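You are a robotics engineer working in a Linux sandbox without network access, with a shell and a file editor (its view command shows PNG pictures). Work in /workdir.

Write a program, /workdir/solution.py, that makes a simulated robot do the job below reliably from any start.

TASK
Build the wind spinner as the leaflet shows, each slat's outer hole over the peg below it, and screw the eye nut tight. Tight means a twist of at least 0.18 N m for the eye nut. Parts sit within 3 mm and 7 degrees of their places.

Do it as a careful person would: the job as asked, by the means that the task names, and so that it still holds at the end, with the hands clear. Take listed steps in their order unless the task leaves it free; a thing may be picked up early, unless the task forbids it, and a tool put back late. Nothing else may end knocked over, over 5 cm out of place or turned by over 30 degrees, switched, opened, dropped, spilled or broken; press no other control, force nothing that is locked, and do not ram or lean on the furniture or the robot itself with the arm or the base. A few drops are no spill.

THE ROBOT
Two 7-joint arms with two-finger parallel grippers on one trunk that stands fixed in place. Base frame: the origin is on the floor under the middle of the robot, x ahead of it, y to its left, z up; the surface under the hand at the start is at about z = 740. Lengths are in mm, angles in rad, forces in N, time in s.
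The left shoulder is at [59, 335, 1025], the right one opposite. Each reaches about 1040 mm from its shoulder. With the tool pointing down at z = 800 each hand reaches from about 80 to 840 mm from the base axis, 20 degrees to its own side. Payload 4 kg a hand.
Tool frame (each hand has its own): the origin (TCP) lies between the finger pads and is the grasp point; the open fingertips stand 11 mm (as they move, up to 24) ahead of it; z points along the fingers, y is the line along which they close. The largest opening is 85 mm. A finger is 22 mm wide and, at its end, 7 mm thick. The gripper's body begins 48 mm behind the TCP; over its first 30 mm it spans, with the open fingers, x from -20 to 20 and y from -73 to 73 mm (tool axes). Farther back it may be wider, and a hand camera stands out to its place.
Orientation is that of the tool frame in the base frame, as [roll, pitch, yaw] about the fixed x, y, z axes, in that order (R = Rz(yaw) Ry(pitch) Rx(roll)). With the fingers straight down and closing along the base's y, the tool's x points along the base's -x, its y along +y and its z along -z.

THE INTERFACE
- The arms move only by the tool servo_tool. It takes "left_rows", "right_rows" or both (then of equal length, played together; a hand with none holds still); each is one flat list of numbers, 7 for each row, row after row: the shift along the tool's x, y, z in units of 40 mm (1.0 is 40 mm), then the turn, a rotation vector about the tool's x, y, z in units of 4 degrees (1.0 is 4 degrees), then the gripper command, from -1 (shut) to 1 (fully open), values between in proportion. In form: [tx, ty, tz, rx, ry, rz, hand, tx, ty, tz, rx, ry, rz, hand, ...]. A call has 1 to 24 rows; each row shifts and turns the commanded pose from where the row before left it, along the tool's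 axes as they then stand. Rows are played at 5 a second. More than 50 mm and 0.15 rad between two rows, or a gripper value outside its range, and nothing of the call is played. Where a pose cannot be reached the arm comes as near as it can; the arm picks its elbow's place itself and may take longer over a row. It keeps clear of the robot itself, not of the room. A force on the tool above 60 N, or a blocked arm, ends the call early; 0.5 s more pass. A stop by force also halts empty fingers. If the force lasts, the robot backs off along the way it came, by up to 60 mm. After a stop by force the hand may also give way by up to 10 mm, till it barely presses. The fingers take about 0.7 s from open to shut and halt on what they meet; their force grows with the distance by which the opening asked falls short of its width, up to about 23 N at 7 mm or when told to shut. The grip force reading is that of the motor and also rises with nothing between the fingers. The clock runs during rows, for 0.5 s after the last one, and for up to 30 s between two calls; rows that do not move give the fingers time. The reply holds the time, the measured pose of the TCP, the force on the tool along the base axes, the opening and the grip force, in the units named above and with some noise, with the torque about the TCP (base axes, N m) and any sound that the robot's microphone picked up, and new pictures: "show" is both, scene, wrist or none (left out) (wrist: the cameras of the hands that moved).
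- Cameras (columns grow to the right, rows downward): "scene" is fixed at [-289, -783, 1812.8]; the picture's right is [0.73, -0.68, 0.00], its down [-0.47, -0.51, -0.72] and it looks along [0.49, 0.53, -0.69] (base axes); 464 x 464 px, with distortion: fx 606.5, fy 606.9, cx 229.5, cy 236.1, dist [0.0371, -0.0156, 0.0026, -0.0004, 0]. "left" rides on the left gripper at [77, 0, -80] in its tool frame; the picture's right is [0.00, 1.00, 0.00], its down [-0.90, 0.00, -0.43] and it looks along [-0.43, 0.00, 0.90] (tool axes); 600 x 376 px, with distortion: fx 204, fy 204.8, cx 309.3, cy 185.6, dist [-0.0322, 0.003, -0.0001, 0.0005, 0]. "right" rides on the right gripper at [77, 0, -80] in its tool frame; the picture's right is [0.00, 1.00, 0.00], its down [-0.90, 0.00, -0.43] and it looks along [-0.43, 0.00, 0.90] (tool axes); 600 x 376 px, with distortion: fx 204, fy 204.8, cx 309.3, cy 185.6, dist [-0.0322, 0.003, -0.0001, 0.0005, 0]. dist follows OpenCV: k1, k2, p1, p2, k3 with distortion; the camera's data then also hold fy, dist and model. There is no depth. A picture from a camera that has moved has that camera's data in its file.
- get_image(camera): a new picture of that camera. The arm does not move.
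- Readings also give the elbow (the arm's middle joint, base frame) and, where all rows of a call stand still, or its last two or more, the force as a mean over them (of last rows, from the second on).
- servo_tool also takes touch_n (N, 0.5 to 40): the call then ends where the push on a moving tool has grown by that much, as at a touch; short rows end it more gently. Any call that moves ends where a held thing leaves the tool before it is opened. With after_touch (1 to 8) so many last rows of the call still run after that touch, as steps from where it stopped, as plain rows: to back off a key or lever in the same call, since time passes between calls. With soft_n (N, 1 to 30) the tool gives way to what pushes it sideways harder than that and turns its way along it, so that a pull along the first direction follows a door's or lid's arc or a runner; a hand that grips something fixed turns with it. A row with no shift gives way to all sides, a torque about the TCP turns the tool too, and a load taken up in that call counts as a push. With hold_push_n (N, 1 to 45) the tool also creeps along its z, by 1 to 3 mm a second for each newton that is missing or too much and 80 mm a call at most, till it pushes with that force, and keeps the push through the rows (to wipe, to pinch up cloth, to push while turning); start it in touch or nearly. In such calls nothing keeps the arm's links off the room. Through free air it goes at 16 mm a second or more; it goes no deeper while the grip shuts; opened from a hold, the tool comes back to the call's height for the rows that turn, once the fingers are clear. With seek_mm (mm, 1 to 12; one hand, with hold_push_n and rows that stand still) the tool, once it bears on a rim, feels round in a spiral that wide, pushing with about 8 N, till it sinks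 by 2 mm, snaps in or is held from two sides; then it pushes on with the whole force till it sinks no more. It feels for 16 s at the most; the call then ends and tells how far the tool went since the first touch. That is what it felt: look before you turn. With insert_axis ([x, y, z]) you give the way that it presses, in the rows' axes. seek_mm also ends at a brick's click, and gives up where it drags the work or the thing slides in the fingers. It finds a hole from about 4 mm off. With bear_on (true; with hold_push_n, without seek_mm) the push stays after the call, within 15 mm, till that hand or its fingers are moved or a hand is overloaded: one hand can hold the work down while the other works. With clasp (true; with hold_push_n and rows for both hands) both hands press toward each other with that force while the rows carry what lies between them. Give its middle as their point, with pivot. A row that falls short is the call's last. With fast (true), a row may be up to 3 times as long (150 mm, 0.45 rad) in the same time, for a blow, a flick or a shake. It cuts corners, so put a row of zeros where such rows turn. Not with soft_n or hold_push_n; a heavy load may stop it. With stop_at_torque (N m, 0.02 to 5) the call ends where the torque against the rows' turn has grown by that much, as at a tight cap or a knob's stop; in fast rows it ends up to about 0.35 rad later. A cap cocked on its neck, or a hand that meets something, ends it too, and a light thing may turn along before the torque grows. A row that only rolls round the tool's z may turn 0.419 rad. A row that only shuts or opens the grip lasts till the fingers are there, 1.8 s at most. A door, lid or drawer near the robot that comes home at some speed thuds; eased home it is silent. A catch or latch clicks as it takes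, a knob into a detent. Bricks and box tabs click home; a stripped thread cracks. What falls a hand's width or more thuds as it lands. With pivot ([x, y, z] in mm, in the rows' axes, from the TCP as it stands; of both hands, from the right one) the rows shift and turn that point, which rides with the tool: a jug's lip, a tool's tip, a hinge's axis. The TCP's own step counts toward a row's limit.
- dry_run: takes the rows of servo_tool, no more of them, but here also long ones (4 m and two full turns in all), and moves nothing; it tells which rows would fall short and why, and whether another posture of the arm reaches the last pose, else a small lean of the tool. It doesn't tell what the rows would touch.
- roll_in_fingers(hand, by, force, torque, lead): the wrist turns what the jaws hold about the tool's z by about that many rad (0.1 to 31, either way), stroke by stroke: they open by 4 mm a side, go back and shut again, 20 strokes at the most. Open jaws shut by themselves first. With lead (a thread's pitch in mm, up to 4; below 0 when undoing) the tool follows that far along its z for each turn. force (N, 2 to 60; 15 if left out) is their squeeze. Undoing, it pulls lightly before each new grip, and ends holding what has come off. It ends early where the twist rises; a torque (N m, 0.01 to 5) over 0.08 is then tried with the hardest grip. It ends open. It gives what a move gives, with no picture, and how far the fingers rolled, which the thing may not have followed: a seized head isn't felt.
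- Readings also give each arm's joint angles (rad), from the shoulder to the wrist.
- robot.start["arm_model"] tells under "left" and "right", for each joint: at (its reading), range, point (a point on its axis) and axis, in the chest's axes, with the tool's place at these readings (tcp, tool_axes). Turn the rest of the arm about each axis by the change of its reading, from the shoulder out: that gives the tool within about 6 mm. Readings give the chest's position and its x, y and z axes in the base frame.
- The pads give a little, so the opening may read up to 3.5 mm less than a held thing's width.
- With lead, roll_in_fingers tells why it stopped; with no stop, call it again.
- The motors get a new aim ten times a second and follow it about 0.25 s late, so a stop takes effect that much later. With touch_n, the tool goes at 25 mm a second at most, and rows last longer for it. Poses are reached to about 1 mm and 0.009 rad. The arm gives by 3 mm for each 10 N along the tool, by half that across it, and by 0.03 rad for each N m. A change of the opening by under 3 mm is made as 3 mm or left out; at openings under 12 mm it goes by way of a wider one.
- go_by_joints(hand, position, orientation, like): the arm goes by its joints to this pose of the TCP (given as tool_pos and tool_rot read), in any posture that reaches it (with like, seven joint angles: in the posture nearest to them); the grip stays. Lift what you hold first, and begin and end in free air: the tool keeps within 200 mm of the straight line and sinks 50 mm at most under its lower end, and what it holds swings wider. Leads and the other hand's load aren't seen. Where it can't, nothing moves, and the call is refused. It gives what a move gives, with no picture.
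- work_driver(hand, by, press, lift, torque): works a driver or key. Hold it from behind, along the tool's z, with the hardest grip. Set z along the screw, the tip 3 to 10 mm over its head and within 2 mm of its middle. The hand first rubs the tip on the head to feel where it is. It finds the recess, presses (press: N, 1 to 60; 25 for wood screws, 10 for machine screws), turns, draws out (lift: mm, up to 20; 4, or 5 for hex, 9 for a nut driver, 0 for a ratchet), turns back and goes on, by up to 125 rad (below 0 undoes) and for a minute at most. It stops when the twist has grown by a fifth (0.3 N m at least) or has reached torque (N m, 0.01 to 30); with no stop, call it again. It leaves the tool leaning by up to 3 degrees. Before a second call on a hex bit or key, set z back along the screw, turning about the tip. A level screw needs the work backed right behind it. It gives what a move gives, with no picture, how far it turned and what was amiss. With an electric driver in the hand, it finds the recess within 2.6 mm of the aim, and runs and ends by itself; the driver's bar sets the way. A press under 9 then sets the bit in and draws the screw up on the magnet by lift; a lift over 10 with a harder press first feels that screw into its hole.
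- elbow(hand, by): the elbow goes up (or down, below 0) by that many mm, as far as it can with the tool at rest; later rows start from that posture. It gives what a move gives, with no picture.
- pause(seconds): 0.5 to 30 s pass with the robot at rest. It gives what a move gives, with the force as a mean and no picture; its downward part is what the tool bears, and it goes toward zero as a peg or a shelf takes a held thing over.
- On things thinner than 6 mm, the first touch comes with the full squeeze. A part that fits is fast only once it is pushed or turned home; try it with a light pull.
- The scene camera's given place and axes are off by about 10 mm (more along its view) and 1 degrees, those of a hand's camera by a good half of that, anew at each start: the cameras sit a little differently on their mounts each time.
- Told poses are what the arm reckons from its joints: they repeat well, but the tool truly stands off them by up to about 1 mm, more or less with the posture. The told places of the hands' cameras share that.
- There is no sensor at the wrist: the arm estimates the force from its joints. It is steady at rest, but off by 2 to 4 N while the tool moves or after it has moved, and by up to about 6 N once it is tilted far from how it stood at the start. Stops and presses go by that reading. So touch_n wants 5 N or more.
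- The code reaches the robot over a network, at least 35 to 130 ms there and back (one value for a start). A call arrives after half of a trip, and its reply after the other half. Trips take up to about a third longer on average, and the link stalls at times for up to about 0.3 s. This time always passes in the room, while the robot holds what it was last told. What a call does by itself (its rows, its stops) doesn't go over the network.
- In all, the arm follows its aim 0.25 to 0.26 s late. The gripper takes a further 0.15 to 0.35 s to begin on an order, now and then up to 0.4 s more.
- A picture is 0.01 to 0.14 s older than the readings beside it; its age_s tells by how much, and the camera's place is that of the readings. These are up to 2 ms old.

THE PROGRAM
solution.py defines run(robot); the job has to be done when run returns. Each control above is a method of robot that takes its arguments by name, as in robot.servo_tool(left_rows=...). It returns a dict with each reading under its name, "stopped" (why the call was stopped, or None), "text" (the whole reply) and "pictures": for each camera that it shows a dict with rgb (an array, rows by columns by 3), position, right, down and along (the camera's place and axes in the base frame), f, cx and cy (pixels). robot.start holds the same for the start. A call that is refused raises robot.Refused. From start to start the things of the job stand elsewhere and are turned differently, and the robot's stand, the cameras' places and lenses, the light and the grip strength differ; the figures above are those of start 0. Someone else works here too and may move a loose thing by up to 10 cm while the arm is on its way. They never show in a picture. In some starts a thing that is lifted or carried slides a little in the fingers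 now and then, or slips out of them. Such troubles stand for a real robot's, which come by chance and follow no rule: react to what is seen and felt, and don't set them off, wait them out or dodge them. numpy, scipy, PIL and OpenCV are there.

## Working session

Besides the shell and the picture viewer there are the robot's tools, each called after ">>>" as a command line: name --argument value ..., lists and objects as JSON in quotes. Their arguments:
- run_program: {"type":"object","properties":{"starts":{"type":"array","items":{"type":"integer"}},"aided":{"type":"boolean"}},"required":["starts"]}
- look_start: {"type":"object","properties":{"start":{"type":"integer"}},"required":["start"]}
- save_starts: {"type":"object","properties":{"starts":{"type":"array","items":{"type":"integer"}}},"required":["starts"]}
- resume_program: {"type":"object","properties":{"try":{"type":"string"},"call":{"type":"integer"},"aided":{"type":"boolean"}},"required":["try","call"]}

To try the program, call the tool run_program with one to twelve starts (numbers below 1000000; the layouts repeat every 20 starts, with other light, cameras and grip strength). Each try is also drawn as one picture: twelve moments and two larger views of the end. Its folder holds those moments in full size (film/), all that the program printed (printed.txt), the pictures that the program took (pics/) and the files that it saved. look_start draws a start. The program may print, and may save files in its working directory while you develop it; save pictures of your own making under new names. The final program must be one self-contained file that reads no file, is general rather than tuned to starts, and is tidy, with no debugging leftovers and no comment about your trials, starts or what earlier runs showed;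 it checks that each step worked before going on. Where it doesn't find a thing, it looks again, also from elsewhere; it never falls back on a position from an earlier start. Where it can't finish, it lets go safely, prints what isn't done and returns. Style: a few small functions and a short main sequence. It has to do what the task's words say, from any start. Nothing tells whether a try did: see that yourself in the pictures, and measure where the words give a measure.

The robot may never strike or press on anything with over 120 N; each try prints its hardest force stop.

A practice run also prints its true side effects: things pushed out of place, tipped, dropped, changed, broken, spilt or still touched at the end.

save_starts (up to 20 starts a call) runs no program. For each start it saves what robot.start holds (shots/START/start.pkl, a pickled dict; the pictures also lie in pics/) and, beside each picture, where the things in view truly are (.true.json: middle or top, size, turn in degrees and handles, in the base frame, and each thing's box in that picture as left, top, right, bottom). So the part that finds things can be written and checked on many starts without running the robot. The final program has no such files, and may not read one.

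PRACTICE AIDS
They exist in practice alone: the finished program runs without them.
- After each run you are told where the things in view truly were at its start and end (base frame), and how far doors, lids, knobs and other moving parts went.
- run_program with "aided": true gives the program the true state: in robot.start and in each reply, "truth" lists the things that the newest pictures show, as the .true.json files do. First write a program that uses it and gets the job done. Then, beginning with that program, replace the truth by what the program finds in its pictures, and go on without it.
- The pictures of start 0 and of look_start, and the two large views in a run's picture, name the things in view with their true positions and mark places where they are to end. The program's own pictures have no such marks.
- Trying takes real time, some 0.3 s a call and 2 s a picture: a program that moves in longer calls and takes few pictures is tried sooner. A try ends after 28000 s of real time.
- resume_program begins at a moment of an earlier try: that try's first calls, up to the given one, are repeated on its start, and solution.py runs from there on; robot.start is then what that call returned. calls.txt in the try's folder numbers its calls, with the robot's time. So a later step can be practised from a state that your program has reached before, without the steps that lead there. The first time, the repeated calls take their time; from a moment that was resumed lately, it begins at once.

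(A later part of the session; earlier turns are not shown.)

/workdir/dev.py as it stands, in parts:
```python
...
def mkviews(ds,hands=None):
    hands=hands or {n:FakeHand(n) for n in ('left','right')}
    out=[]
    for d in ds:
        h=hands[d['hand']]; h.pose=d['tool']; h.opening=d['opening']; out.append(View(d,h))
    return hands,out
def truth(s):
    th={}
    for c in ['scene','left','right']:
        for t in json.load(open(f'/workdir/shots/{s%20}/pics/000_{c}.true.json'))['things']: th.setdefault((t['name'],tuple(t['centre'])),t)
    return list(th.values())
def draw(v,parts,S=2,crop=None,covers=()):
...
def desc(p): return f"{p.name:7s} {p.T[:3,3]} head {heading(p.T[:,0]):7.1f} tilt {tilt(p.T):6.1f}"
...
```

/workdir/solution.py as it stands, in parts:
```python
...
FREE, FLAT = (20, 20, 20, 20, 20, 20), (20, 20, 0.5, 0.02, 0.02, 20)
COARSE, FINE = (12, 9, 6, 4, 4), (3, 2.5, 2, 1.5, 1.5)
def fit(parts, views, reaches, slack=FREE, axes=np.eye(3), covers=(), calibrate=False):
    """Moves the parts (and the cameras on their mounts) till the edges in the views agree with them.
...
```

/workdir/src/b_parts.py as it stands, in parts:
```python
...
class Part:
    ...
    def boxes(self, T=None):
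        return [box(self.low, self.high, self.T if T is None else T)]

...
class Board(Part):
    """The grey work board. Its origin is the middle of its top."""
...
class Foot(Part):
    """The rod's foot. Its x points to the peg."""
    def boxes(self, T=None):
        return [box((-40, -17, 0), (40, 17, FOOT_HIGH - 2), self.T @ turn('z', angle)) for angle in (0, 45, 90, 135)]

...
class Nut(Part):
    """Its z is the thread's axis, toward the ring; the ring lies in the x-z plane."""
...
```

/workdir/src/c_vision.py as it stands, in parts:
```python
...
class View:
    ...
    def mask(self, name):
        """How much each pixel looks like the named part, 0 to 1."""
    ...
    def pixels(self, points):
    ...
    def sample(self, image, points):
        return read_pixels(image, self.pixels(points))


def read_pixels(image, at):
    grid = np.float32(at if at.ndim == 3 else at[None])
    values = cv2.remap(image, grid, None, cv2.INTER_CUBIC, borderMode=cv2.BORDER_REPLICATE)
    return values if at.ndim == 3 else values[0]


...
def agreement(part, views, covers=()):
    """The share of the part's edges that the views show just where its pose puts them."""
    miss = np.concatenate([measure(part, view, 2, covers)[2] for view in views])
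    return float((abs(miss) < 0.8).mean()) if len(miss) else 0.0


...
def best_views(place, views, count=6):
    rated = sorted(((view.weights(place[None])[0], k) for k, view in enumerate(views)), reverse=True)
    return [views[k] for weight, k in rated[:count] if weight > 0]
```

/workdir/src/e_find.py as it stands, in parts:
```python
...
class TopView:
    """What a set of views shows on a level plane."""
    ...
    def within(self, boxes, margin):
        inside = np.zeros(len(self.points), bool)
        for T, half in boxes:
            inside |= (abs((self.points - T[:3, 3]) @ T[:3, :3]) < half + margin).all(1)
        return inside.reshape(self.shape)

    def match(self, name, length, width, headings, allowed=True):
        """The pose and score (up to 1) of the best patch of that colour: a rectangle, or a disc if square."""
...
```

```bash
cd /workdir && cat src/e_find.py dev.py t4.py exp_common.py exp5.py
```

```text
# ---------------------------------------------------------------- finding the parts

class TopView:
    """What a set of views shows on a level plane."""
    CELL = 4
    XS, YS = np.arange(152, 800, CELL), np.arange(-640, 640, CELL)

    def __init__(self, views, z, covers=()):
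        self.views, self.covers, self.points = views, covers, grid(self.XS, self.YS, z)
        self.shape = len(self.XS), len(self.YS)
        self.pixels = [view.pixels(self.points).reshape(*self.shape, 2) for view in views]
        weights = np.array([view.weights(self.points, covers).reshape(self.shape) for view in views])
        self.weights = weights / (weights.sum(0) + 0.05)

    def within(self, boxes, margin):
        inside = np.zeros(len(self.points), bool)
        for T, half in boxes:
            inside |= (abs((self.points - T[:3, 3]) @ T[:3, :3]) < half + margin).all(1)
        return inside.reshape(self.shape)

    def match(self, name, length, width, headings, allowed=True):
        """The pose and score (up to 1) of the best patch of that colour: a rectangle, or a disc if square."""
        seen = sum(w * read_pixels(view.mask(name), at) for w, view, at in zip(self.weights, self.views, self.pixels))
        reach = int(np.hypot(length, width) / 2 + 14) // self.CELL
        cells = grid(*[np.arange(-reach, reach + 1) * self.CELL] * 2, 0)
        best = []
        for angle in headings:
            x, y, _ = abs(apply(turn('z', -angle), cells)).T
            out = np.hypot(x, y) - width / 2 if length == width else np.maximum(x - length / 2, y - width / 2)
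            inside, around = out < 0, (out > 3) & (out < 12)
            kernel = (inside / inside.sum() - around / around.sum()).reshape(2 * reach + 1, -1)
            scores = (cv2.filter2D(seen * allowed, -1, kernel) * allowed).ravel()
            best.append((scores.max(), scores.argmax(), angle))
        score, cell, angle = max(best)
        return pose(self.points[cell]) @ turn('z', angle), score


def best_fit(guesses, views, covers, reaches=COARSE + FINE, slack=FREE, enough=0.85):
    """Fits one guess after the other, and returns the part that agrees best with the views."""
    rated = []
    for part in guesses:
        fit([part], views, reaches, slack, covers=covers)
        rated.append((agreement(part, views, covers), len(rated), part))
        if rated[-1][0] > enough:
            break
    return max(rated)[2] if max(rated)[0] > 0.45 else None


def orient(slat, views):
    """Turns the slat's model end for end or face for face, to where the views show the peg and the outer hole."""
    def evidence(T):
        total = 0
        for view in views:
            eye = apply(inv(T), view.eye)
            face = THICK if eye[2] > THICK / 2 else 0
            spots = apply(T, [slat.peg + [0, 0, 6], [ARM, 0, face], [ARM / 2, 0, face]])
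            weights = view.weights(spots, slat.boxes(T))
            value = view.sample(view.hsv[..., 2], spots) + 1e-3
            total += weights[0] * (view.sample(view.mask('peg'), spots)[0] - 0.3)
            total += weights[1] * abs(unit(eye)[2]) ** 2 * (0.8 - value[1] / value[2])
        return total
    flips = [np.eye(4)] + [shift(z=THICK / 2) @ turn(axis, 180) @ shift(z=-THICK / 2) for axis in 'xyz']
    slat.T = max((slat.T @ flip for flip in flips), key=evidence)


def slat_guess(name, top, free):
    T, score = top.match(name, LENGTH[name], WIDTH, range(0, 180, 6), free)
    return Slat(name, T @ shift(z=-THICK / 2)) if score > 0.3 else None


def find_slat(name, top, free, covers):
    guess = slat_guess(name, top, free)
    if guess:
        views = best_views(guess.T[:3, 3], top.views)
        rolls = [shift(z=THICK / 2 - sink) @ turn('x', roll) @ shift(z=-THICK / 2)
                 for roll, sink in ((0, 0), (0, 15), (35, 10), (-35, 10), (90, 0))]
        slat = best_fit((Slat(name, guess.T @ roll) for roll in rolls), views, covers)
        if slat:
            orient(slat, views)
        return slat


def find_bead(name, top, free, covers):
    T, score = top.match('bead', 30, 30, [0], free)
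    if score > 0.2:
        poses = [np.eye(4)] + [turn('zx', angle, 90) @ shift(y=6) for angle in range(0, 180, 30)]
        guesses = (Bead(name, T @ lying @ shift(z=-BEAD_HIGH / 2)) for lying in poses)
        return best_fit(guesses, best_views(T[:3, 3], top.views), covers, COARSE[2:] + FINE, enough=0.65)


def find_nut(name, top, free, covers):
    """Tries the nut's shape in all the ways it can lie against the votes in the space around it."""
    T, score = top.match('nut', 28, 28, [0], free)
    if score < 0.15:
        return None
    views, steps = best_views(T[:3, 3], top.views), np.arange(-45, 46, 3)
    space = np.stack(np.meshgrid(steps, steps, steps, indexing='ij'), -1).reshape(-1, 3)
    filled = votes('nut', T[:3, 3] + space, views, covers).reshape([len(steps)] * 3)
    shifts = space[(abs(space) <= 12).all(1)]
    rated = []
    for angle, lean in itertools.product(range(0, 360, 20), (0, 107, 132)):
        lying = turn('zx', angle, lean) @ shift(z=-18)
        cells = np.round((apply(lying, Nut.core)[None] + shifts[:, None] + 45) / 3).astype(int).clip(0, 30)
        scores = filled[tuple(np.moveaxis(cells, 2, 0))].mean(1)
        rated.append((scores.max(), len(rated), Nut(name, pose(T[:3, 3] + shifts[scores.argmax()]) @ lying)))
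    return best_fit((nut for _, _, nut in sorted(rated, reverse=True)[:4]), views, covers, COARSE[2:] + FINE)


def find_foot(top, board):
    T, score = top.match('foot', 80, 80, [0], top.within(board.boxes(), [0, 0, 50]))
    if score > 0.15:
        T[2, 3] = board.T[2, 3]
        views = best_views(T[:3, 3], top.views)
        foot = best_fit([Foot('foot', T)], views, (), COARSE[2:] + FINE, FLAT)
        if foot:
            around = edge_arc([0, 0, FOOT_HIGH + PEG_HIGH - 2], ARM, 120)[:, :3]
            seen = np.maximum(votes('peg', apply(foot.T, around), views) - 0.2, 0)
            foot.T = foot.T @ turn('z', heading(seen @ around))
            fit([foot], views, FINE, FLAT)
            return foot if seen.any() else None
import pickle,json,glob,sys,time
exec(''.join(open(f).read() for f in sorted(glob.glob('/workdir/src/[a-y]_*.py'))))
np.set_printoptions(suppress=True,linewidth=200,precision=2)
class FakeHand:
    def __init__(s,name): s.name=name; s.mount=np.eye(4); s.grey=np.array([95.,95,95]); s.ground=grid(range(300, 580, 8), range(-330, 330, 8), TABLE_Z + 15); s.side=1 if name=='left' else -1; s.shoulder=np.array([59,335*s.side,1025])
    def read(s,w): return s.opening
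def mkviews(ds,hands=None):
    hands=hands or {n:FakeHand(n) for n in ('left','right')}
    out=[]
    for d in ds:
        h=hands[d['hand']]; h.pose=d['tool']; h.opening=d['opening']; out.append(View(d,h))
    return hands,out
def truth(s):
    th={}
    for c in ['scene','left','right']:
        for t in json.load(open(f'/workdir/shots/{s%20}/pics/000_{c}.true.json'))['things']: th.setdefault((t['name'],tuple(t['centre'])),t)
    return list(th.values())
def draw(v,parts,S=2,crop=None,covers=()):
    im=cv2.resize((255*np.clip(v.rgb/2.6,0,1)**0.8).astype(np.uint8)[:,:,::-1],None,fx=S,fy=S,interpolation=cv2.INTER_CUBIC)
    for part in parts:
        P,sl,miss=measure(part,v,2,covers)
        if len(P)==0: continue
        for p,m in zip(v.pixels(P),miss):
            cv2.circle(im,(int((p[0]+.5)*S*16-8),int((p[1]+.5)*S*16-8)),14,(255,255,255) if abs(m)<0.8 else (255,0,255),-1,cv2.LINE_AA,4)
    if crop is not None: im=im[crop[1]*S:crop[3]*S,crop[0]*S:crop[2]*S]
    return im
def desc(p): return f"{p.name:7s} {p.T[:3,3]} head {heading(p.T[:,0]):7.1f} tilt {tilt(p.T):6.1f}"
def mdesc(h): return offset(np.eye(4),h.mount)*[1,1,1,57.3,57.3,57.3]
from dev import *
def tcmp(p,TR):
    nm={'foot':'rod','board':'board'}.get(p.name,p.name)
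    c=apply(p.T,{'bead':[0,0,9],'nut':[0,0,22],'foot':[0,0,90],'board':[0,0,-7.5]}.get(p.name,[0,0,10.5]))
    t=min([t for t in TR if nm in t['name'].split()],key=lambda t:norm(c-t['centre']))
    dh=wrap(heading(p.T[:,0])-t['yaw']-180)
    if p.name in('nut','board'): dh=wrap(2*dh)/2
    if p.name=='bead': dh=0
    return c-t['centre'],dh,tilt(p.T)-t['tilt'],t
def survey(V):
    top=TopView(V,764)
    T,sc=top.match('board',800,320,np.arange(-105,-74,1.5)); board=Board('board',raised(T,-9))
    rough=[]
    for name in ORDER[:10]:
        g=slat_guess(name,top,~top.within([b for p in rough for b in p.boxes()],5))
        if g: rough.append(g)
    fit(rough,V,COARSE+FINE,calibrate=True)
    good=[p for p in rough if agreement(p,V)>0.6]
    for p in good: orient(p,best_views(p.T[:3,3],V))
    fit(good,V,FINE[2:],calibrate=True)
    z=np.median([p.T[2,3] for p in good]); board.T[2,3]=z
    fit([board],V,COARSE+FINE,(20,20,0.01,0.01,0.01,5))
    top=TopView(V,z+9)
    parts=[]
    for name in ORDER+['nut']:
        B=[b for p in parts for b in p.boxes()]
        p={'bead':find_bead,'nut':find_nut}.get(name,find_slat)(name,top,~top.within(B,[5,5,30]),board.boxes())
        if p: parts.append(p)
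        else: print('   MISSING',name)
    return board,find_foot(top,board),parts,len(good)
if __name__=='__main__':
  for k in map(int,sys.argv[1:]):
    hands,V=mkviews(pickle.load(open(f'surv/{k}.pkl','rb'))); TR=truth(k)
    t=time.time(); board,foot,parts,n=survey(V)
    print(k,'t',round(time.time()-t),'good',n,'z',round(board.T[2,3],1),'L',mdesc(hands['left']),'R',mdesc(hands['right']),'minagree',round(min(agreement(p,best_views(p.T[:3,3],V),board.boxes()) for p in parts[:10]),2))
    for p in [board,foot]+parts:
        if p is None: print('   no foot'); continue
        d,dh,dt,tt=tcmp(p,TR); ag=agreement(p,best_views(p.T[:3,3],V),board.boxes())
        if norm(d)>2 or abs(dh)>2 or abs(dt)>3.5 or ag<0.7: print('   ',p.name,d,round(dh,1),round(dt,1),'tilt',tt['tilt'],'ag',round(ag,2))
    pickle.dump((dict((n,h.mount) for n,h in hands.items()),[(p.name,p.T) for p in [board,foot]+parts if p]),open(f'surv/{k}_found.pkl','wb'))

import pickle
np.set_printoptions(suppress=True,linewidth=200,precision=2)
LOG=[]
_look=Hand.look
def look(s):
    v=_look(s); d=dict(s.reading['pictures'][s.name]); d.update(hand=s.name,tool=s.pose,opening=float(s.read('opening')),mount=s.mount); LOG.append(d)
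    return v
def save(): pickle.dump(LOG,open('log.pkl','wb'))
Hand.look=look
def six(T,U=np.eye(4)): return offset(U,T)*[1,1,1,57.3,57.3,57.3]
def state(h,tag): print(f"{tag:10s} t={h.reading['time']} err",six(h.pose,h.aim),'z',h.pose[2,3],'F',h.read('wrist_force'),'M',h.read('moment'),'op',h.read('opening'),h.read('grip_force'),h.reading['stopped'] or '')
def hands0(robot):
    H={n:Hand(robot,n) for n in ('left','right')}
    for n,c in (('left',[-6.61,-0.41,2.89,-0.11,0.18,0.05]),('right',[3.33,3.16,6.62,0.63,0.18,-0.87])):
        H[n].mount=moved(np.eye(4),np.array(c)/[1,1,1,57.3,57.3,57.3])
    return H['left'],H['right']
def slat_grasp(end,along=27,lean=20):
    return shift(end*along,0,1.5+11*np.sin(np.radians(lean)))@tool(90+90*end,lean)@shift(0,0,-tip_reach(28))
def up(T,z): return shift(0,0,z)@T
def travel(h,T,z=1000):
    a=h.aim.copy(); a[2,3]=max(a[2,3],z); b=T.copy(); b[2,3]=max(z,T[2,3])
    mid=moved(a,offset(a,b)/2)
    if h.can_follow([a,b,T]): return h.go(a,b,T)
    d=wrap(heading(b[:,1])-heading(a[:,1])); d-=360*np.sign(d)
    way=[]
    for f in (1/3,2/3):
        Q=turn('z',d*f)@a; Q[:3,3]=a[:3,3]+(b-a)[:3,3]*f; way.append(Q)
    print('long way',h.can_follow([a,*way,b,T]))
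    return h.go(a,*way,b,T)
def inhand(h,v,slack=(3,0.5,3,1,5,1)):
    p=h.load; p.T=v.tool@h.grasp; old=p.T
    fit([p],[v],FINE,slack,axes=p.T[:3,:3]); g=inv(v.tool)@p.T
    print('   inhand change',six(inv(old)@p.T),'agree',round(agreement(p,[v]),2)); h.grasp=g
LOOKS = [(330,250,1000,0,-25,0),(400,200,1060,10,-5,20),(430,260,1000,60,-25,-15),(430,330,995,110,-10,-15),(470,250,1000,175,-25,0),(380,220,995,215,5,15),(400,120,1000,260,-20,0)]
def run(robot):
    H=[Hand(robot,n) for n in ('left','right')]
    OB=[box((0,-900,0),(1000,900,938)),box((650,-400,0),(1000,400,1010))]
    park=lambda h: shift(380,h.side*520,1050)@tool(h.side*60)
    bad=[]
    if not H[1].fly(park(H[1]),OB): bad.append('park')
    for h in H:
        s=h.side
        for k,(x,y,z,yaw,lean,roll) in enumerate(LOOKS):
            T=shift(x,s*y,z)@tool(s*yaw,lean)@turn('x',s*roll)
            ok=h.fly(T,OB); q=h.arm.joints(T,h.arm.swivel(T)[0])
            dq=abs(q-h.read('joint angles')).max()
            if not ok or dq>0.35: bad.append((h.name,k,ok,round(dq,2),h.reading['stopped']))
            h.look()
        if h.side>0 and not h.fly(shift(380,520,1050)@tool(200),OB): bad.append("park")
    print(bad); save()
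```

View /workdir/start0/pics/000_scene.png

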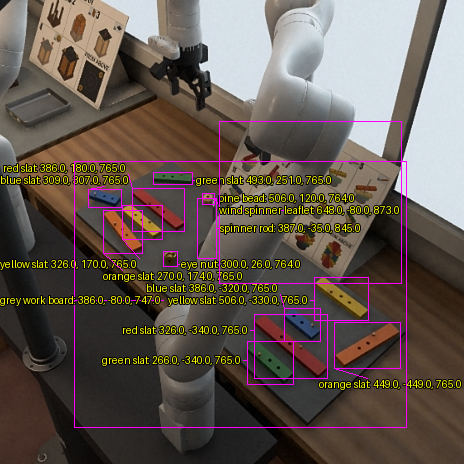

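```bash
cd /workdir && (OMP_NUM_THREADS=1 python t4.py 10 11 12 13 14 > my/o1.txt 2>&1 & OMP_NUM_THREADS=1 python t4.py 15 16 17 18 19 > my/o2.txt 2>&1; wait; cat my/o1.txt my/o2.txt); python - <<'E'
from dev import *
for t in truth(0): print(t)
E
```

```text
10 t 10 good 10 z 753.7 L [-2.68 -1.82  2.7  -0.38 -0.66  0.75] R [-1.44  0.79 -7.63 -0.7   0.41 -0.28] minagree 0.93
    blue [ 0.1   2.3  -2.59] -0.1 0.8 tilt 0 ag 0.97
    nut [-0.37  1.04 -2.45] -2.2 0.1 tilt 107 ag 0.69
11 t 12 good 10 z 754.2 L [-0.9  -5.39  5.16  0.37 -0.22 -0.14] R [ 1.3   3.98  1.66  0.03 -0.21 -0.19] minagree 0.93
    yellow [ 1.41 -0.64  0.61] 0.3 4.6 tilt 0 ag 0.93
    nut [-0.48 -0.23 -1.38] 1.7 -2.2 tilt 107 ag 0.67
12 t 11 good 10 z 754.3 L [-1.24  5.43 -3.19 -0.32 -0.28 -0.02] R [ 0.22  4.09 22.6   0.47  0.53 -0.71] minagree 0.93
   no foot
    orange [-0.25 -0.34 -0.4 ] -0.4 4.9 tilt 0 ag 0.93
    yellow [-0.14 -0.08  0.13] -0.3 7.9 tilt 0 ag 0.96
    nut [-0.43  0.04 -0.99] -2.5 -2.4 tilt 107 ag 0.65
13 t 14 good 10 z 754.3 L [ 2.37 -0.21 -6.07  0.06 -0.12  0.01] R [-0.9  -1.19 11.5  -0.42 -0.26 -0.1 ] minagree 0.93
    yellow [ 0.53  0.72 -0.29] 0.0 4.0 tilt 0 ag 0.94
    bead [ 0.21  0.85 -0.17] 0 4.7 tilt 0 ag 0.92
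    nut [ 0.47  0.54 -0.75] -0.9 -1.1 tilt 107 ag 0.61
14 t 17 good 10 z 753.9 L [-1.84 -4.09 -8.28  0.04  0.07  0.83] R [ 4.13 -3.47  5.15 -0.08 -0.01 -0.17] minagree 0.92
    yellow [ 0.74  1.27 -1.02] -0.1 5.0 tilt 0 ag 0.94
    nut [ 0.92  0.61 -1.08] -1.3 0.9 tilt 107 ag 0.65
15 t 11 good 10 z 754.5 L [-0.68  3.46  6.06  0.25 -0.09 -0.39] R [ 6.29  1.5   5.05 -0.25  0.33  0.25] minagree 0.96
    yellow [-1.49  0.43  1.42] -0.2 1.3 tilt 0 ag 0.98
    nut [-1.06  0.51 -1.77] -1.9 0.0 tilt 132 ag 0.8
16 t 11 good 10 z 754.4 L [  0.26   5.38 -10.08   0.35  -0.15   0.48] R [ 6.12  1.19  1.56  0.09 -0.04 -0.12] minagree 0.91
   no foot
    yellow [-0.9  -0.78 -1.3 ] -179.5 -1.2 tilt 36 ag 0.91
    blue [-0.22  0.82 -2.87] -0.1 -0.4 tilt 18 ag 0.98
    nut [-0.76  0.02 -0.67] 1.2 -1.8 tilt 107 ag 0.69
17 t 14 good 10 z 754.0 L [-1.77 -3.8   3.29  0.4  -0.58  0.18] R [ 6.98 -6.21 -1.59 -0.12  0.1  -0.07] minagree 0.92
    orange [-1.51  0.68 -0.47] 0.2 4.4 tilt 0 ag 0.99
    yellow [-1.42 -0.16 -0.67] -0.1 5.0 tilt 0 ag 0.96
    blue [-1.48  1.36 -0.55] -0.2 1.0 tilt 0 ag 0.97
    bead [-1.87  0.14 -1.22] 0 1.1 tilt 0 ag 0.84
    nut [-1.03  0.21 -0.55] 3.0 0.7 tilt 107 ag 0.73
18 t 12 good 10 z 754.2 L [ -4.63   3.42 -13.11   0.72   0.26  -0.34] R [ 2.19 -5.41  6.2  -0.15 -0.41 -0.33] minagree 0.94
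    yellow [0.75 1.03 0.3 ] 0.1 4.1 tilt 0 ag 0.99
    nut [-0.22  1.65 -2.52] -1.9 -0.4 tilt 107 ag 0.72
19 t 15 good 10 z 754.7 L [ 4.   -1.49  2.43  0.63  0.38  0.5 ] R [ 2.44 -0.48 -6.51  0.02  0.35  0.14] minagree 0.89
    blue [ 0.13  0.6  -8.01] 0.1 179.4 tilt 0 ag 0.96
    yellow [-0.05  0.57  0.25] 0.1 5.0 tilt 0 ag 0.98
    orange [0.09 0.56 0.06] -0.1 4.2 tilt 0 ag 0.93
    blue [ 1.35  0.7  -1.83] -0.2 2.6 tilt 0 ag 0.95
    bead [ 1.6   0.27 -2.18] 0 1.4 tilt 0 ag 0.82
{'name': 'spinner rod', 'centre': [387.0, -35.0, 845.0], 'size': [80.0, 80.0, 179.0], 'yaw': 86.0, 'tilt': 0, 'foot_top_z': [755.0, 934.0], 'box': [197, 198, 216, 258]}
{'name': 'blue slat', 'centre': [309.0, 307.0, 765.0], 'size': [80.0, 28.0, 21.0], 'yaw': 113.0, 'tilt': 0, 'foot_top_z': [755.0, 776.0], 'box': [88, 189, 121, 207]}
{'name': 'green slat', 'centre': [266.0, -340.0, 765.0], 'size': [105.0, 28.0, 21.0], 'yaw': 90.0, 'tilt': 0, 'foot_top_z': [755.0, 776.0], 'box': [247, 341, 293, 384]}
{'name': 'yellow slat', 'centre': [326.0, 170.0, 765.0], 'size': [130.0, 28.0, 21.0], 'yaw': -90.0, 'tilt': 0, 'foot_top_z': [755.0, 776.0], 'box': [122, 205, 162, 239]}
{'name': 'orange slat', 'centre': [449.0, -449.0, 765.0], 'size': [155.0, 28.0, 21.0], 'yaw': -10.0, 'tilt': 0, 'foot_top_z': [755.0, 776.0], 'box': [334, 322, 400, 368]}
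{'name': 'red slat', 'centre': [386.0, 180.0, 765.0], 'size': [180.0, 28.0, 21.0], 'yaw': 90.0, 'tilt': 0, 'foot_top_z': [755.0, 776.0], 'box': [132, 188, 184, 231]}
{'name': 'red slat', 'centre': [326.0, -340.0, 765.0], 'size': [180.0, 28.0, 21.0], 'yaw': -90.0, 'tilt': 0, 'foot_top_z': [755.0, 776.0], 'box': [254, 314, 327, 378]}
{'name': 'orange slat', 'centre': [270.0, 174.0, 765.0], 'size': [155.0, 28.0, 21.0], 'yaw': 81.0, 'tilt': 0, 'foot_top_z': [755.0, 776.0], 'box': [103, 210, 142, 253]}
{'name': 'yellow slat', 'centre': [506.0, -330.0, 765.0], 'size': [130.0, 28.0, 21.0], 'yaw': 90.0, 'tilt': 0, 'foot_top_z': [755.0, 776.0], 'box': [314, 277, 368, 320]}
{'name': 'green slat', 'centre': [493.0, 251.0, 765.0], 'size': [105.0, 28.0, 21.0], 'yaw': -48.0, 'tilt': 0, 'foot_top_z': [755.0, 776.0], 'box': [153, 172, 192, 184]}
{'name': 'blue slat', 'centre': [386.0, -320.0, 765.0], 'size': [80.0, 28.0, 21.0], 'yaw': -90.0, 'tilt': 0, 'foot_top_z': [755.0, 776.0], 'box': [284, 308, 320, 341]}
{'name': 'pine bead', 'centre': [506.0, 120.0, 764.0], 'size': [30.0, 30.0, 18.0], 'yaw': -90.0, 'tilt': 0, 'foot_top_z': [755.0, 773.0], 'box': [202, 193, 214, 204]}
{'name': 'eye nut', 'centre': [300.0, 26.0, 764.0], 'size': [36.0, 24.0, 44.0], 'yaw': 140.0, 'tilt': 107, 'foot_top_z': [746.0, 781.0], 'box': [163, 251, 177, 266]}
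{'name': 'wind spinner leaflet', 'centre': [648.0, -80.0, 873.0], 'size': [420.0, 193.0, 265.0], 'yaw': -90.0, 'tilt': 0, 'foot_top_z': [740.0, 1005.0], 'box': [219, 121, 401, 283]}
{'name': 'grey work board', 'centre': [386.0, -80.0, 747.0], 'size': [800.0, 320.0, 15.0], 'yaw': -90.0, 'tilt': 0, 'foot_top_z': [740.0, 755.0], 'box': [74, 161, 406, 427]}
```

```bash
cd /workdir && cat > t5.py <<'E'
from dev import *
def load(k):
    hands,V=mkviews(pickle.load(open(f'surv/{k}.pkl','rb')))
    m,found=pickle.load(open(f'surv/{k}_found.pkl','rb'))
    for n in m: hands[n].mount=m[n]
    return hands,V,found
def crop(v,p,parts=(),R=40,S=4):
    c=v.pixels(np.array([p],float))[0].astype(int); im=draw(v,parts,S)
    im=cv2.copyMakeBorder(im,R*S*2,R*S*2,R*S*2,R*S*2,cv2.BORDER_CONSTANT)
    x,y=np.clip(c,0,[599,375])*S+R*S*2
    return im[y-R*S:y+R*S,x-R*S:x+R*S]
if __name__=='__main__':
  rows=[]
  for k in (5,12,16):
    hands,V,found=load(k); board=Board('board',found[0][1]); top=TopView(V,board.T[2,3]+9)
    T,sc=top.match('foot',80,80,[0],top.within(board.boxes(),[0,0,50]))
    t=[t for t in truth(k) if 'rod' in t['name']][0]
    print(k,T[:3,3],sc,t['centre'],t['yaw'],t['tilt'])
    T[2,3]=board.T[2,3]; views=best_views(T[:3,3],V); f=Foot('foot',T); fit([f],views,COARSE[2:]+FINE,FLAT); print(desc(f),agreement(f,views))
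    rows.append(np.hstack([crop(v,[*t['centre'][:2],770],[f],30,4) for v in views]))
    for v in views: print('  hsv foot',v.sample(v.hsv,np.array(t['centre'])*[1,1,0]+np.array([[-25,0,775],[0,25,775],[0,-25,775],[-55,0,755]])).round(2).tolist())
  cv2.imwrite('my/z.png',np.vstack(rows))
E
python t5.py
```

```text
5 [ 608.   -440.    762.57] 0.41673758911854464 [516.0, -80.0, 845.0] -90.0 0
foot    [ 600.33 -431.7   753.55] head    -0.0 tilt    0.0 0.1220472440944882
  hsv foot [[1.8600000143051147, 0.07000000029802322, 0.1899999976158142], [29.049999237060547, 0.03999999910593033, 0.44999998807907104], [210.8300018310547, 0.05000000074505806, 0.23999999463558197], [71.5199966430664, 0.009999999776482582, 0.9300000071525574]]
  hsv foot [[26.56999969482422, 0.05000000074505806, 0.699999988079071], [211.36000061035156, 0.009999999776482582, 0.5299999713897705], [14.3100004196167, 0.03999999910593033, 0.6700000166893005], [254.88999938964844, 0.0, 0.9300000071525574]]
  hsv foot [[10.369999885559082, 0.05000000074505806, 0.6899999976158142], [27.389999389648438, 0.550000011920929, 0.7699999809265137], [374.05999755859375, 0.019999999552965164, 0.6899999976158142], [235.0, 0.009999999776482582, 0.8899999856948853]]
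  hsv foot [[232.1699981689453, 0.009999999776482582, 0.5699999928474426], [26.010000228881836, 0.23000000417232513, 0.7699999809265137], [287.3299865722656, 0.009999999776482582, 0.6700000166893005], [230.66000366210938, 0.029999999329447746, 0.8999999761581421]]
12 [468.   172.   763.34] 0.47925269221317435 [485.0, 169.0, 845.0] 145.0 0
foot    [481.54 170.17 754.25] head   -26.6 tilt    0.0 0.4479166666666667
  hsv foot [[28.989999771118164, 0.05000000074505806, 0.5600000023841858], [-14.329999923706055, 0.05000000074505806, 0.6399999856948853], [73.47000122070312, 0.029999999329447746, 0.5299999713897705], [54.810001373291016, 0.0, 0.8799999952316284]]
  hsv foot [[16.489999771118164, 0.07000000029802322, 0.5799999833106995], [32.279998779296875, 0.03999999910593033, 0.6299999952316284], [215.55999755859375, 0.019999999552965164, 0.550000011920929], [292.489990234375, 0.009999999776482582, 0.8799999952316284]]
  hsv foot [[16.6200008392334, 0.09000000357627869, 0.6100000143051147], [81.51000213623047, 0.029999999329447746, 0.6399999856948853], [-1.8899999856948853, 0.009999999776482582, 0.6100000143051147], [32.43000030517578, 0.019999999552965164, 0.8999999761581421]]
  hsv foot [[296.6300048828125, 0.03999999910593033, 0.6000000238418579], [-26.170000076293945, 0.029999999329447746, 0.6600000262260437], [38.939998626708984, 0.07999999821186066, 0.6100000143051147], [150.39999389648438, 0.009999999776482582, 0.9399999976158142]]
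  hsv foot [[29.8799991607666, 0.07000000029802322, 0.5899999737739563], [23.280000686645508, 0.05999999865889549, 0.6399999856948853], [34.20000076293945, 0.05999999865889549, 0.6299999952316284], [33.970001220703125, 0.019999999552965164, 0.8700000047683716]]
  hsv foot [[17.56999969482422, 0.05999999865889549, 0.6100000143051147], [332.7200012207031, 0.019999999552965164, 0.7200000286102295], [40.52000045776367, 0.019999999552965164, 0.6899999976158142], [-24.3799991607666, 0.009999999776482582, 0.9100000262260437]]
16 [460.   112.   763.37] 0.3645624170036019 [476.0, 130.0, 845.0] 43.0 0
foot    [465.18 122.69 754.33] head   -35.4 tilt    0.0 0.27889908256880735
  hsv foot [[24.93000030517578, 0.10000000149011612, 0.6600000262260437], [19.15999984741211, 0.03999999910593033, 0.7699999809265137], [278.2799987792969, 0.009999999776482582, 0.5600000023841858], [67.86000061035156, 0.019999999552965164, 0.8799999952316284]]
  hsv foot [[36.20000076293945, 0.07000000029802322, 0.5600000023841858], [308.6099853515625, 0.029999999329447746, 0.6700000166893005], [3.809999942779541, 0.11999999731779099, 0.5699999928474426], [273.2200012207031, 0.009999999776482582, 0.8799999952316284]]
  hsv foot [[25.209999084472656, 0.05999999865889549, 0.6399999856948853], [-27.510000228881836, 0.05999999865889549, 0.7699999809265137], [280.80999755859375, 0.009999999776482582, 0.5400000214576721], [208.99000549316406, 0.009999999776482582, 0.9100000262260437]]
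  hsv foot [[9.9399995803833, 0.07999999821186066, 0.6499999761581421], [13.800000190734863, 0.05000000074505806, 0.7599999904632568], [5.800000190734863, 0.029999999329447746, 0.5199999809265137], [40.29999923706055, 0.05000000074505806, 0.8799999952316284]]
  hsv foot [[-4.409999847412109, 0.029999999329447746, 0.5600000023841858], [16.239999771118164, 0.03999999910593033, 0.7099999785423279], [65.9800033569336, 0.009999999776482582, 0.5099999904632568], [121.79000091552734, 0.009999999776482582, 0.8600000143051147]]
  hsv foot [[242.50999450683594, 0.07000000029802322, 0.699999988079071], [8.579999923706055, 0.029999999329447746, 0.7799999713897705], [315.95001220703125, 0.03999999910593033, 0.6299999952316284], [55.25, 0.03999999910593033, 0.9599999785423279]]Traceback (most recent call last):
  File "/workdir/t5.py", line 22, in <module>
    cv2.imwrite('my/z.png',np.vstack(rows))
                           ~~~~~~~~~^^^^^^
    return _nx.concatenate(arrs, 0, dtype=dtype, casting=casting)
           ~~~~~~~~~~~~~~~^^^^^^^^^^^^^^^^^^^^^^^^^^^^^^^^^^^^^^^
ValueError: all the input array dimensions except for the concatenation axis must match exactly, but along dimension 1, the array at index 0 has size 960 and the array at index 1 has size 1440
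```

```bash
cd /workdir && cat > t6.py <<'E'
from t5 import *
rows=[]
for k in (5,12,16,0):
    hands,V,found=load(k); board=Board('board',found[0][1]); top=TopView(V,board.T[2,3]+19)
    rgb=sum(w[...,None]*read_pixels(v.rgb,at) for w,v,at in zip(top.weights,V,top.pixels))
    seen=sum(w*read_pixels(v.mask('foot'),at) for w,v,at in zip(top.weights,V,top.pixels))
    im=np.hstack([(np.clip(rgb/2,0,1)**0.8*255)[...,::-1],np.repeat(seen.clip(0,1)[...,None]*255,3,2)]).astype(np.uint8)
    rows.append(cv2.resize(im,None,fx=2,fy=2,interpolation=cv2.INTER_CUBIC))
cv2.imwrite('my/z.png',np.vstack(rows))
E
python t6.py && echo ok
```

```text
ok
```

View /workdir/my/z.png

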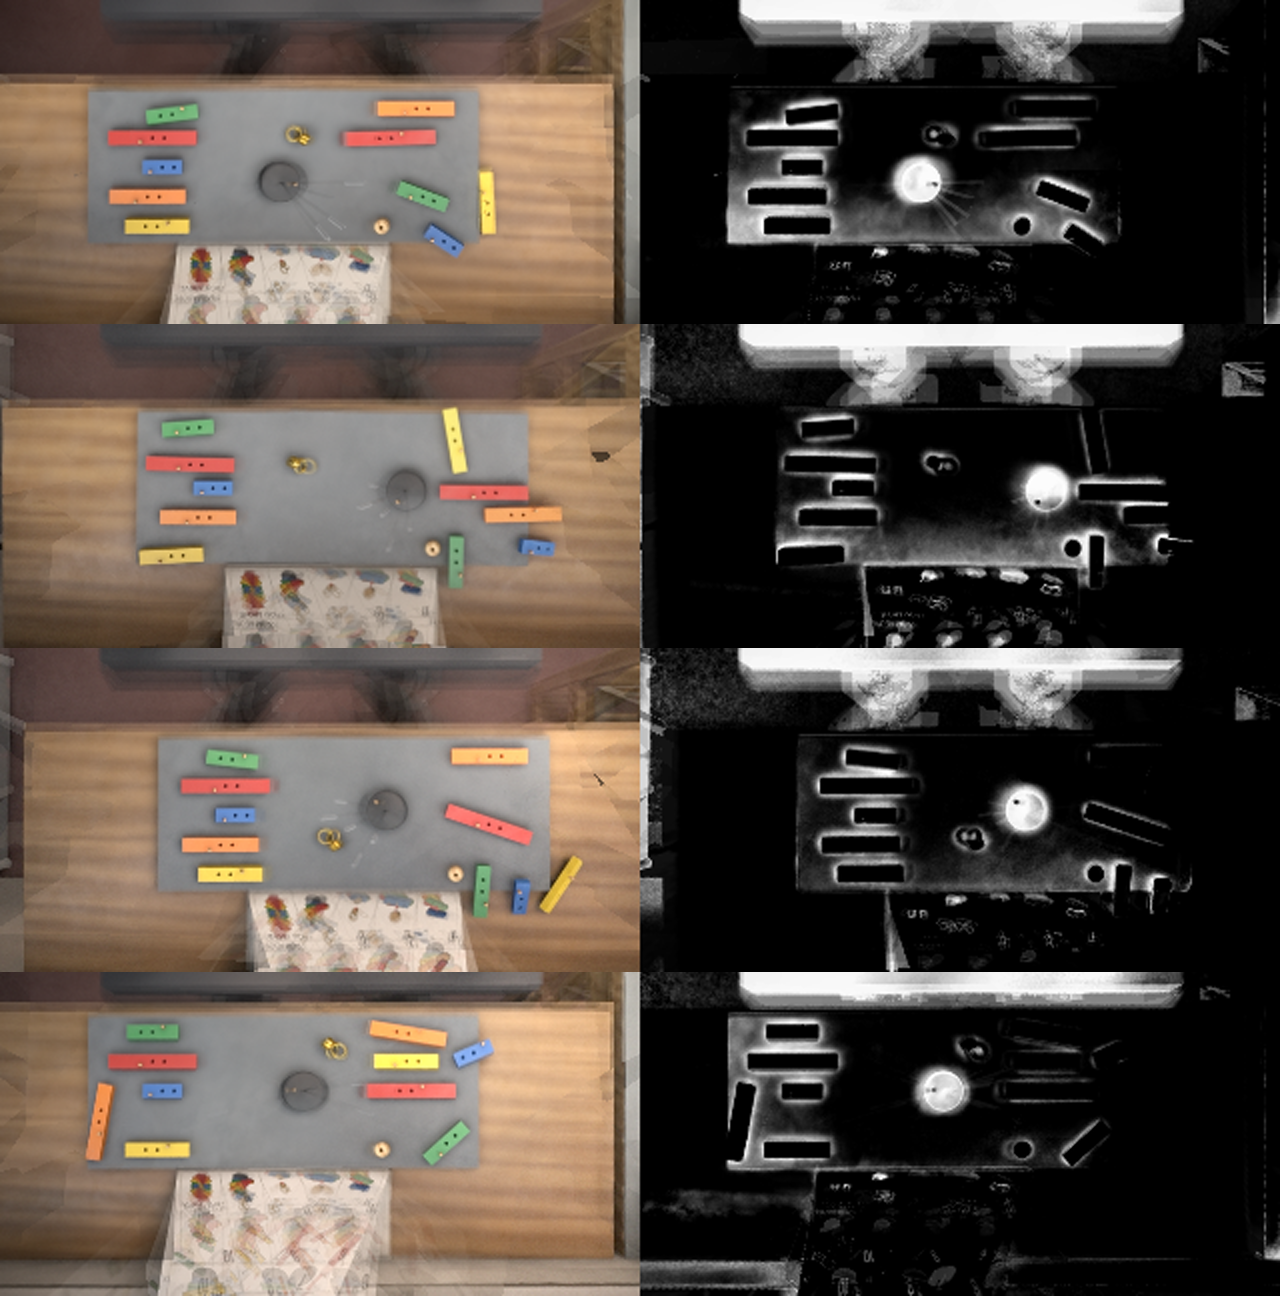

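```bash
cd /workdir && cat > t7.py <<'E'
from t5 import *
rows=[]
for k in map(int,sys.argv[1:]):
    hands,V,found=load(k); board=Board('board',found[0][1])
    nut=Nut('nut',dict(found)['nut']); t=[t for t in truth(k) if 'nut' in t['name']][0]
    views=best_views(np.array(t['centre']),V)
    print(k,desc(nut),t,agreement(nut,views))
    ims=[crop(v,t['centre'],[nut],22,5) for v in views]; ims+=[ims[0]*0]*(6-len(ims)); rows.append(np.hstack(ims))
cv2.imwrite('my/z.png',np.vstack(rows))
E
python t7.py 6 9 3 0 13
```

```text
6 nut     [400.69 -33.23 762.13] head    93.1 tilt    9.9 {'name': 'eye nut', 'centre': [409.0, -21.0, 764.0], 'size': [36.0, 24.0, 44.0], 'yaw': 149.0, 'tilt': 107, 'foot_top_z': [746.0, 781.0], 'box': [192, 270, 207, 282]} 0.4371069182389937
9 nut     [ 331.02 -152.06  759.56] head    65.8 tilt   15.5 {'name': 'eye nut', 'centre': [322.0, -160.0, 757.0], 'size': [36.0, 24.0, 44.0], 'yaw': -71.0, 'tilt': 132, 'foot_top_z': [729.0, 785.0], 'box': [283, 254, 300, 270]} 0.6693227091633466
3 nut     [235.96 166.86 770.89] head   -74.0 tilt  132.4 {'name': 'eye nut', 'centre': [222.0, 158.0, 757.0], 'size': [36.0, 24.0, 44.0], 'yaw': -76.0, 'tilt': 133, 'foot_top_z': [729.0, 784.0], 'box': [214, 305, 229, 324]} 0.8415492957746479
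0 nut     [288.16  10.11 769.64] head   138.7 tilt  104.4 {'name': 'eye nut', 'centre': [300.0, 26.0, 764.0], 'size': [36.0, 24.0, 44.0], 'yaw': 140.0, 'tilt': 107, 'foot_top_z': [746.0, 781.0], 'box': [163, 251, 177, 266]} 0.6572769953051644
13 nut     [236.86  26.48 769.29] head   117.1 tilt  105.9 {'name': 'eye nut', 'centre': [255.0, 36.0, 764.0], 'size': [36.0, 24.0, 44.0], 'yaw': 118.0, 'tilt': 107, 'foot_top_z': [746.0, 781.0], 'box': [267, 266, 283, 277]} 0.6056338028169014
```

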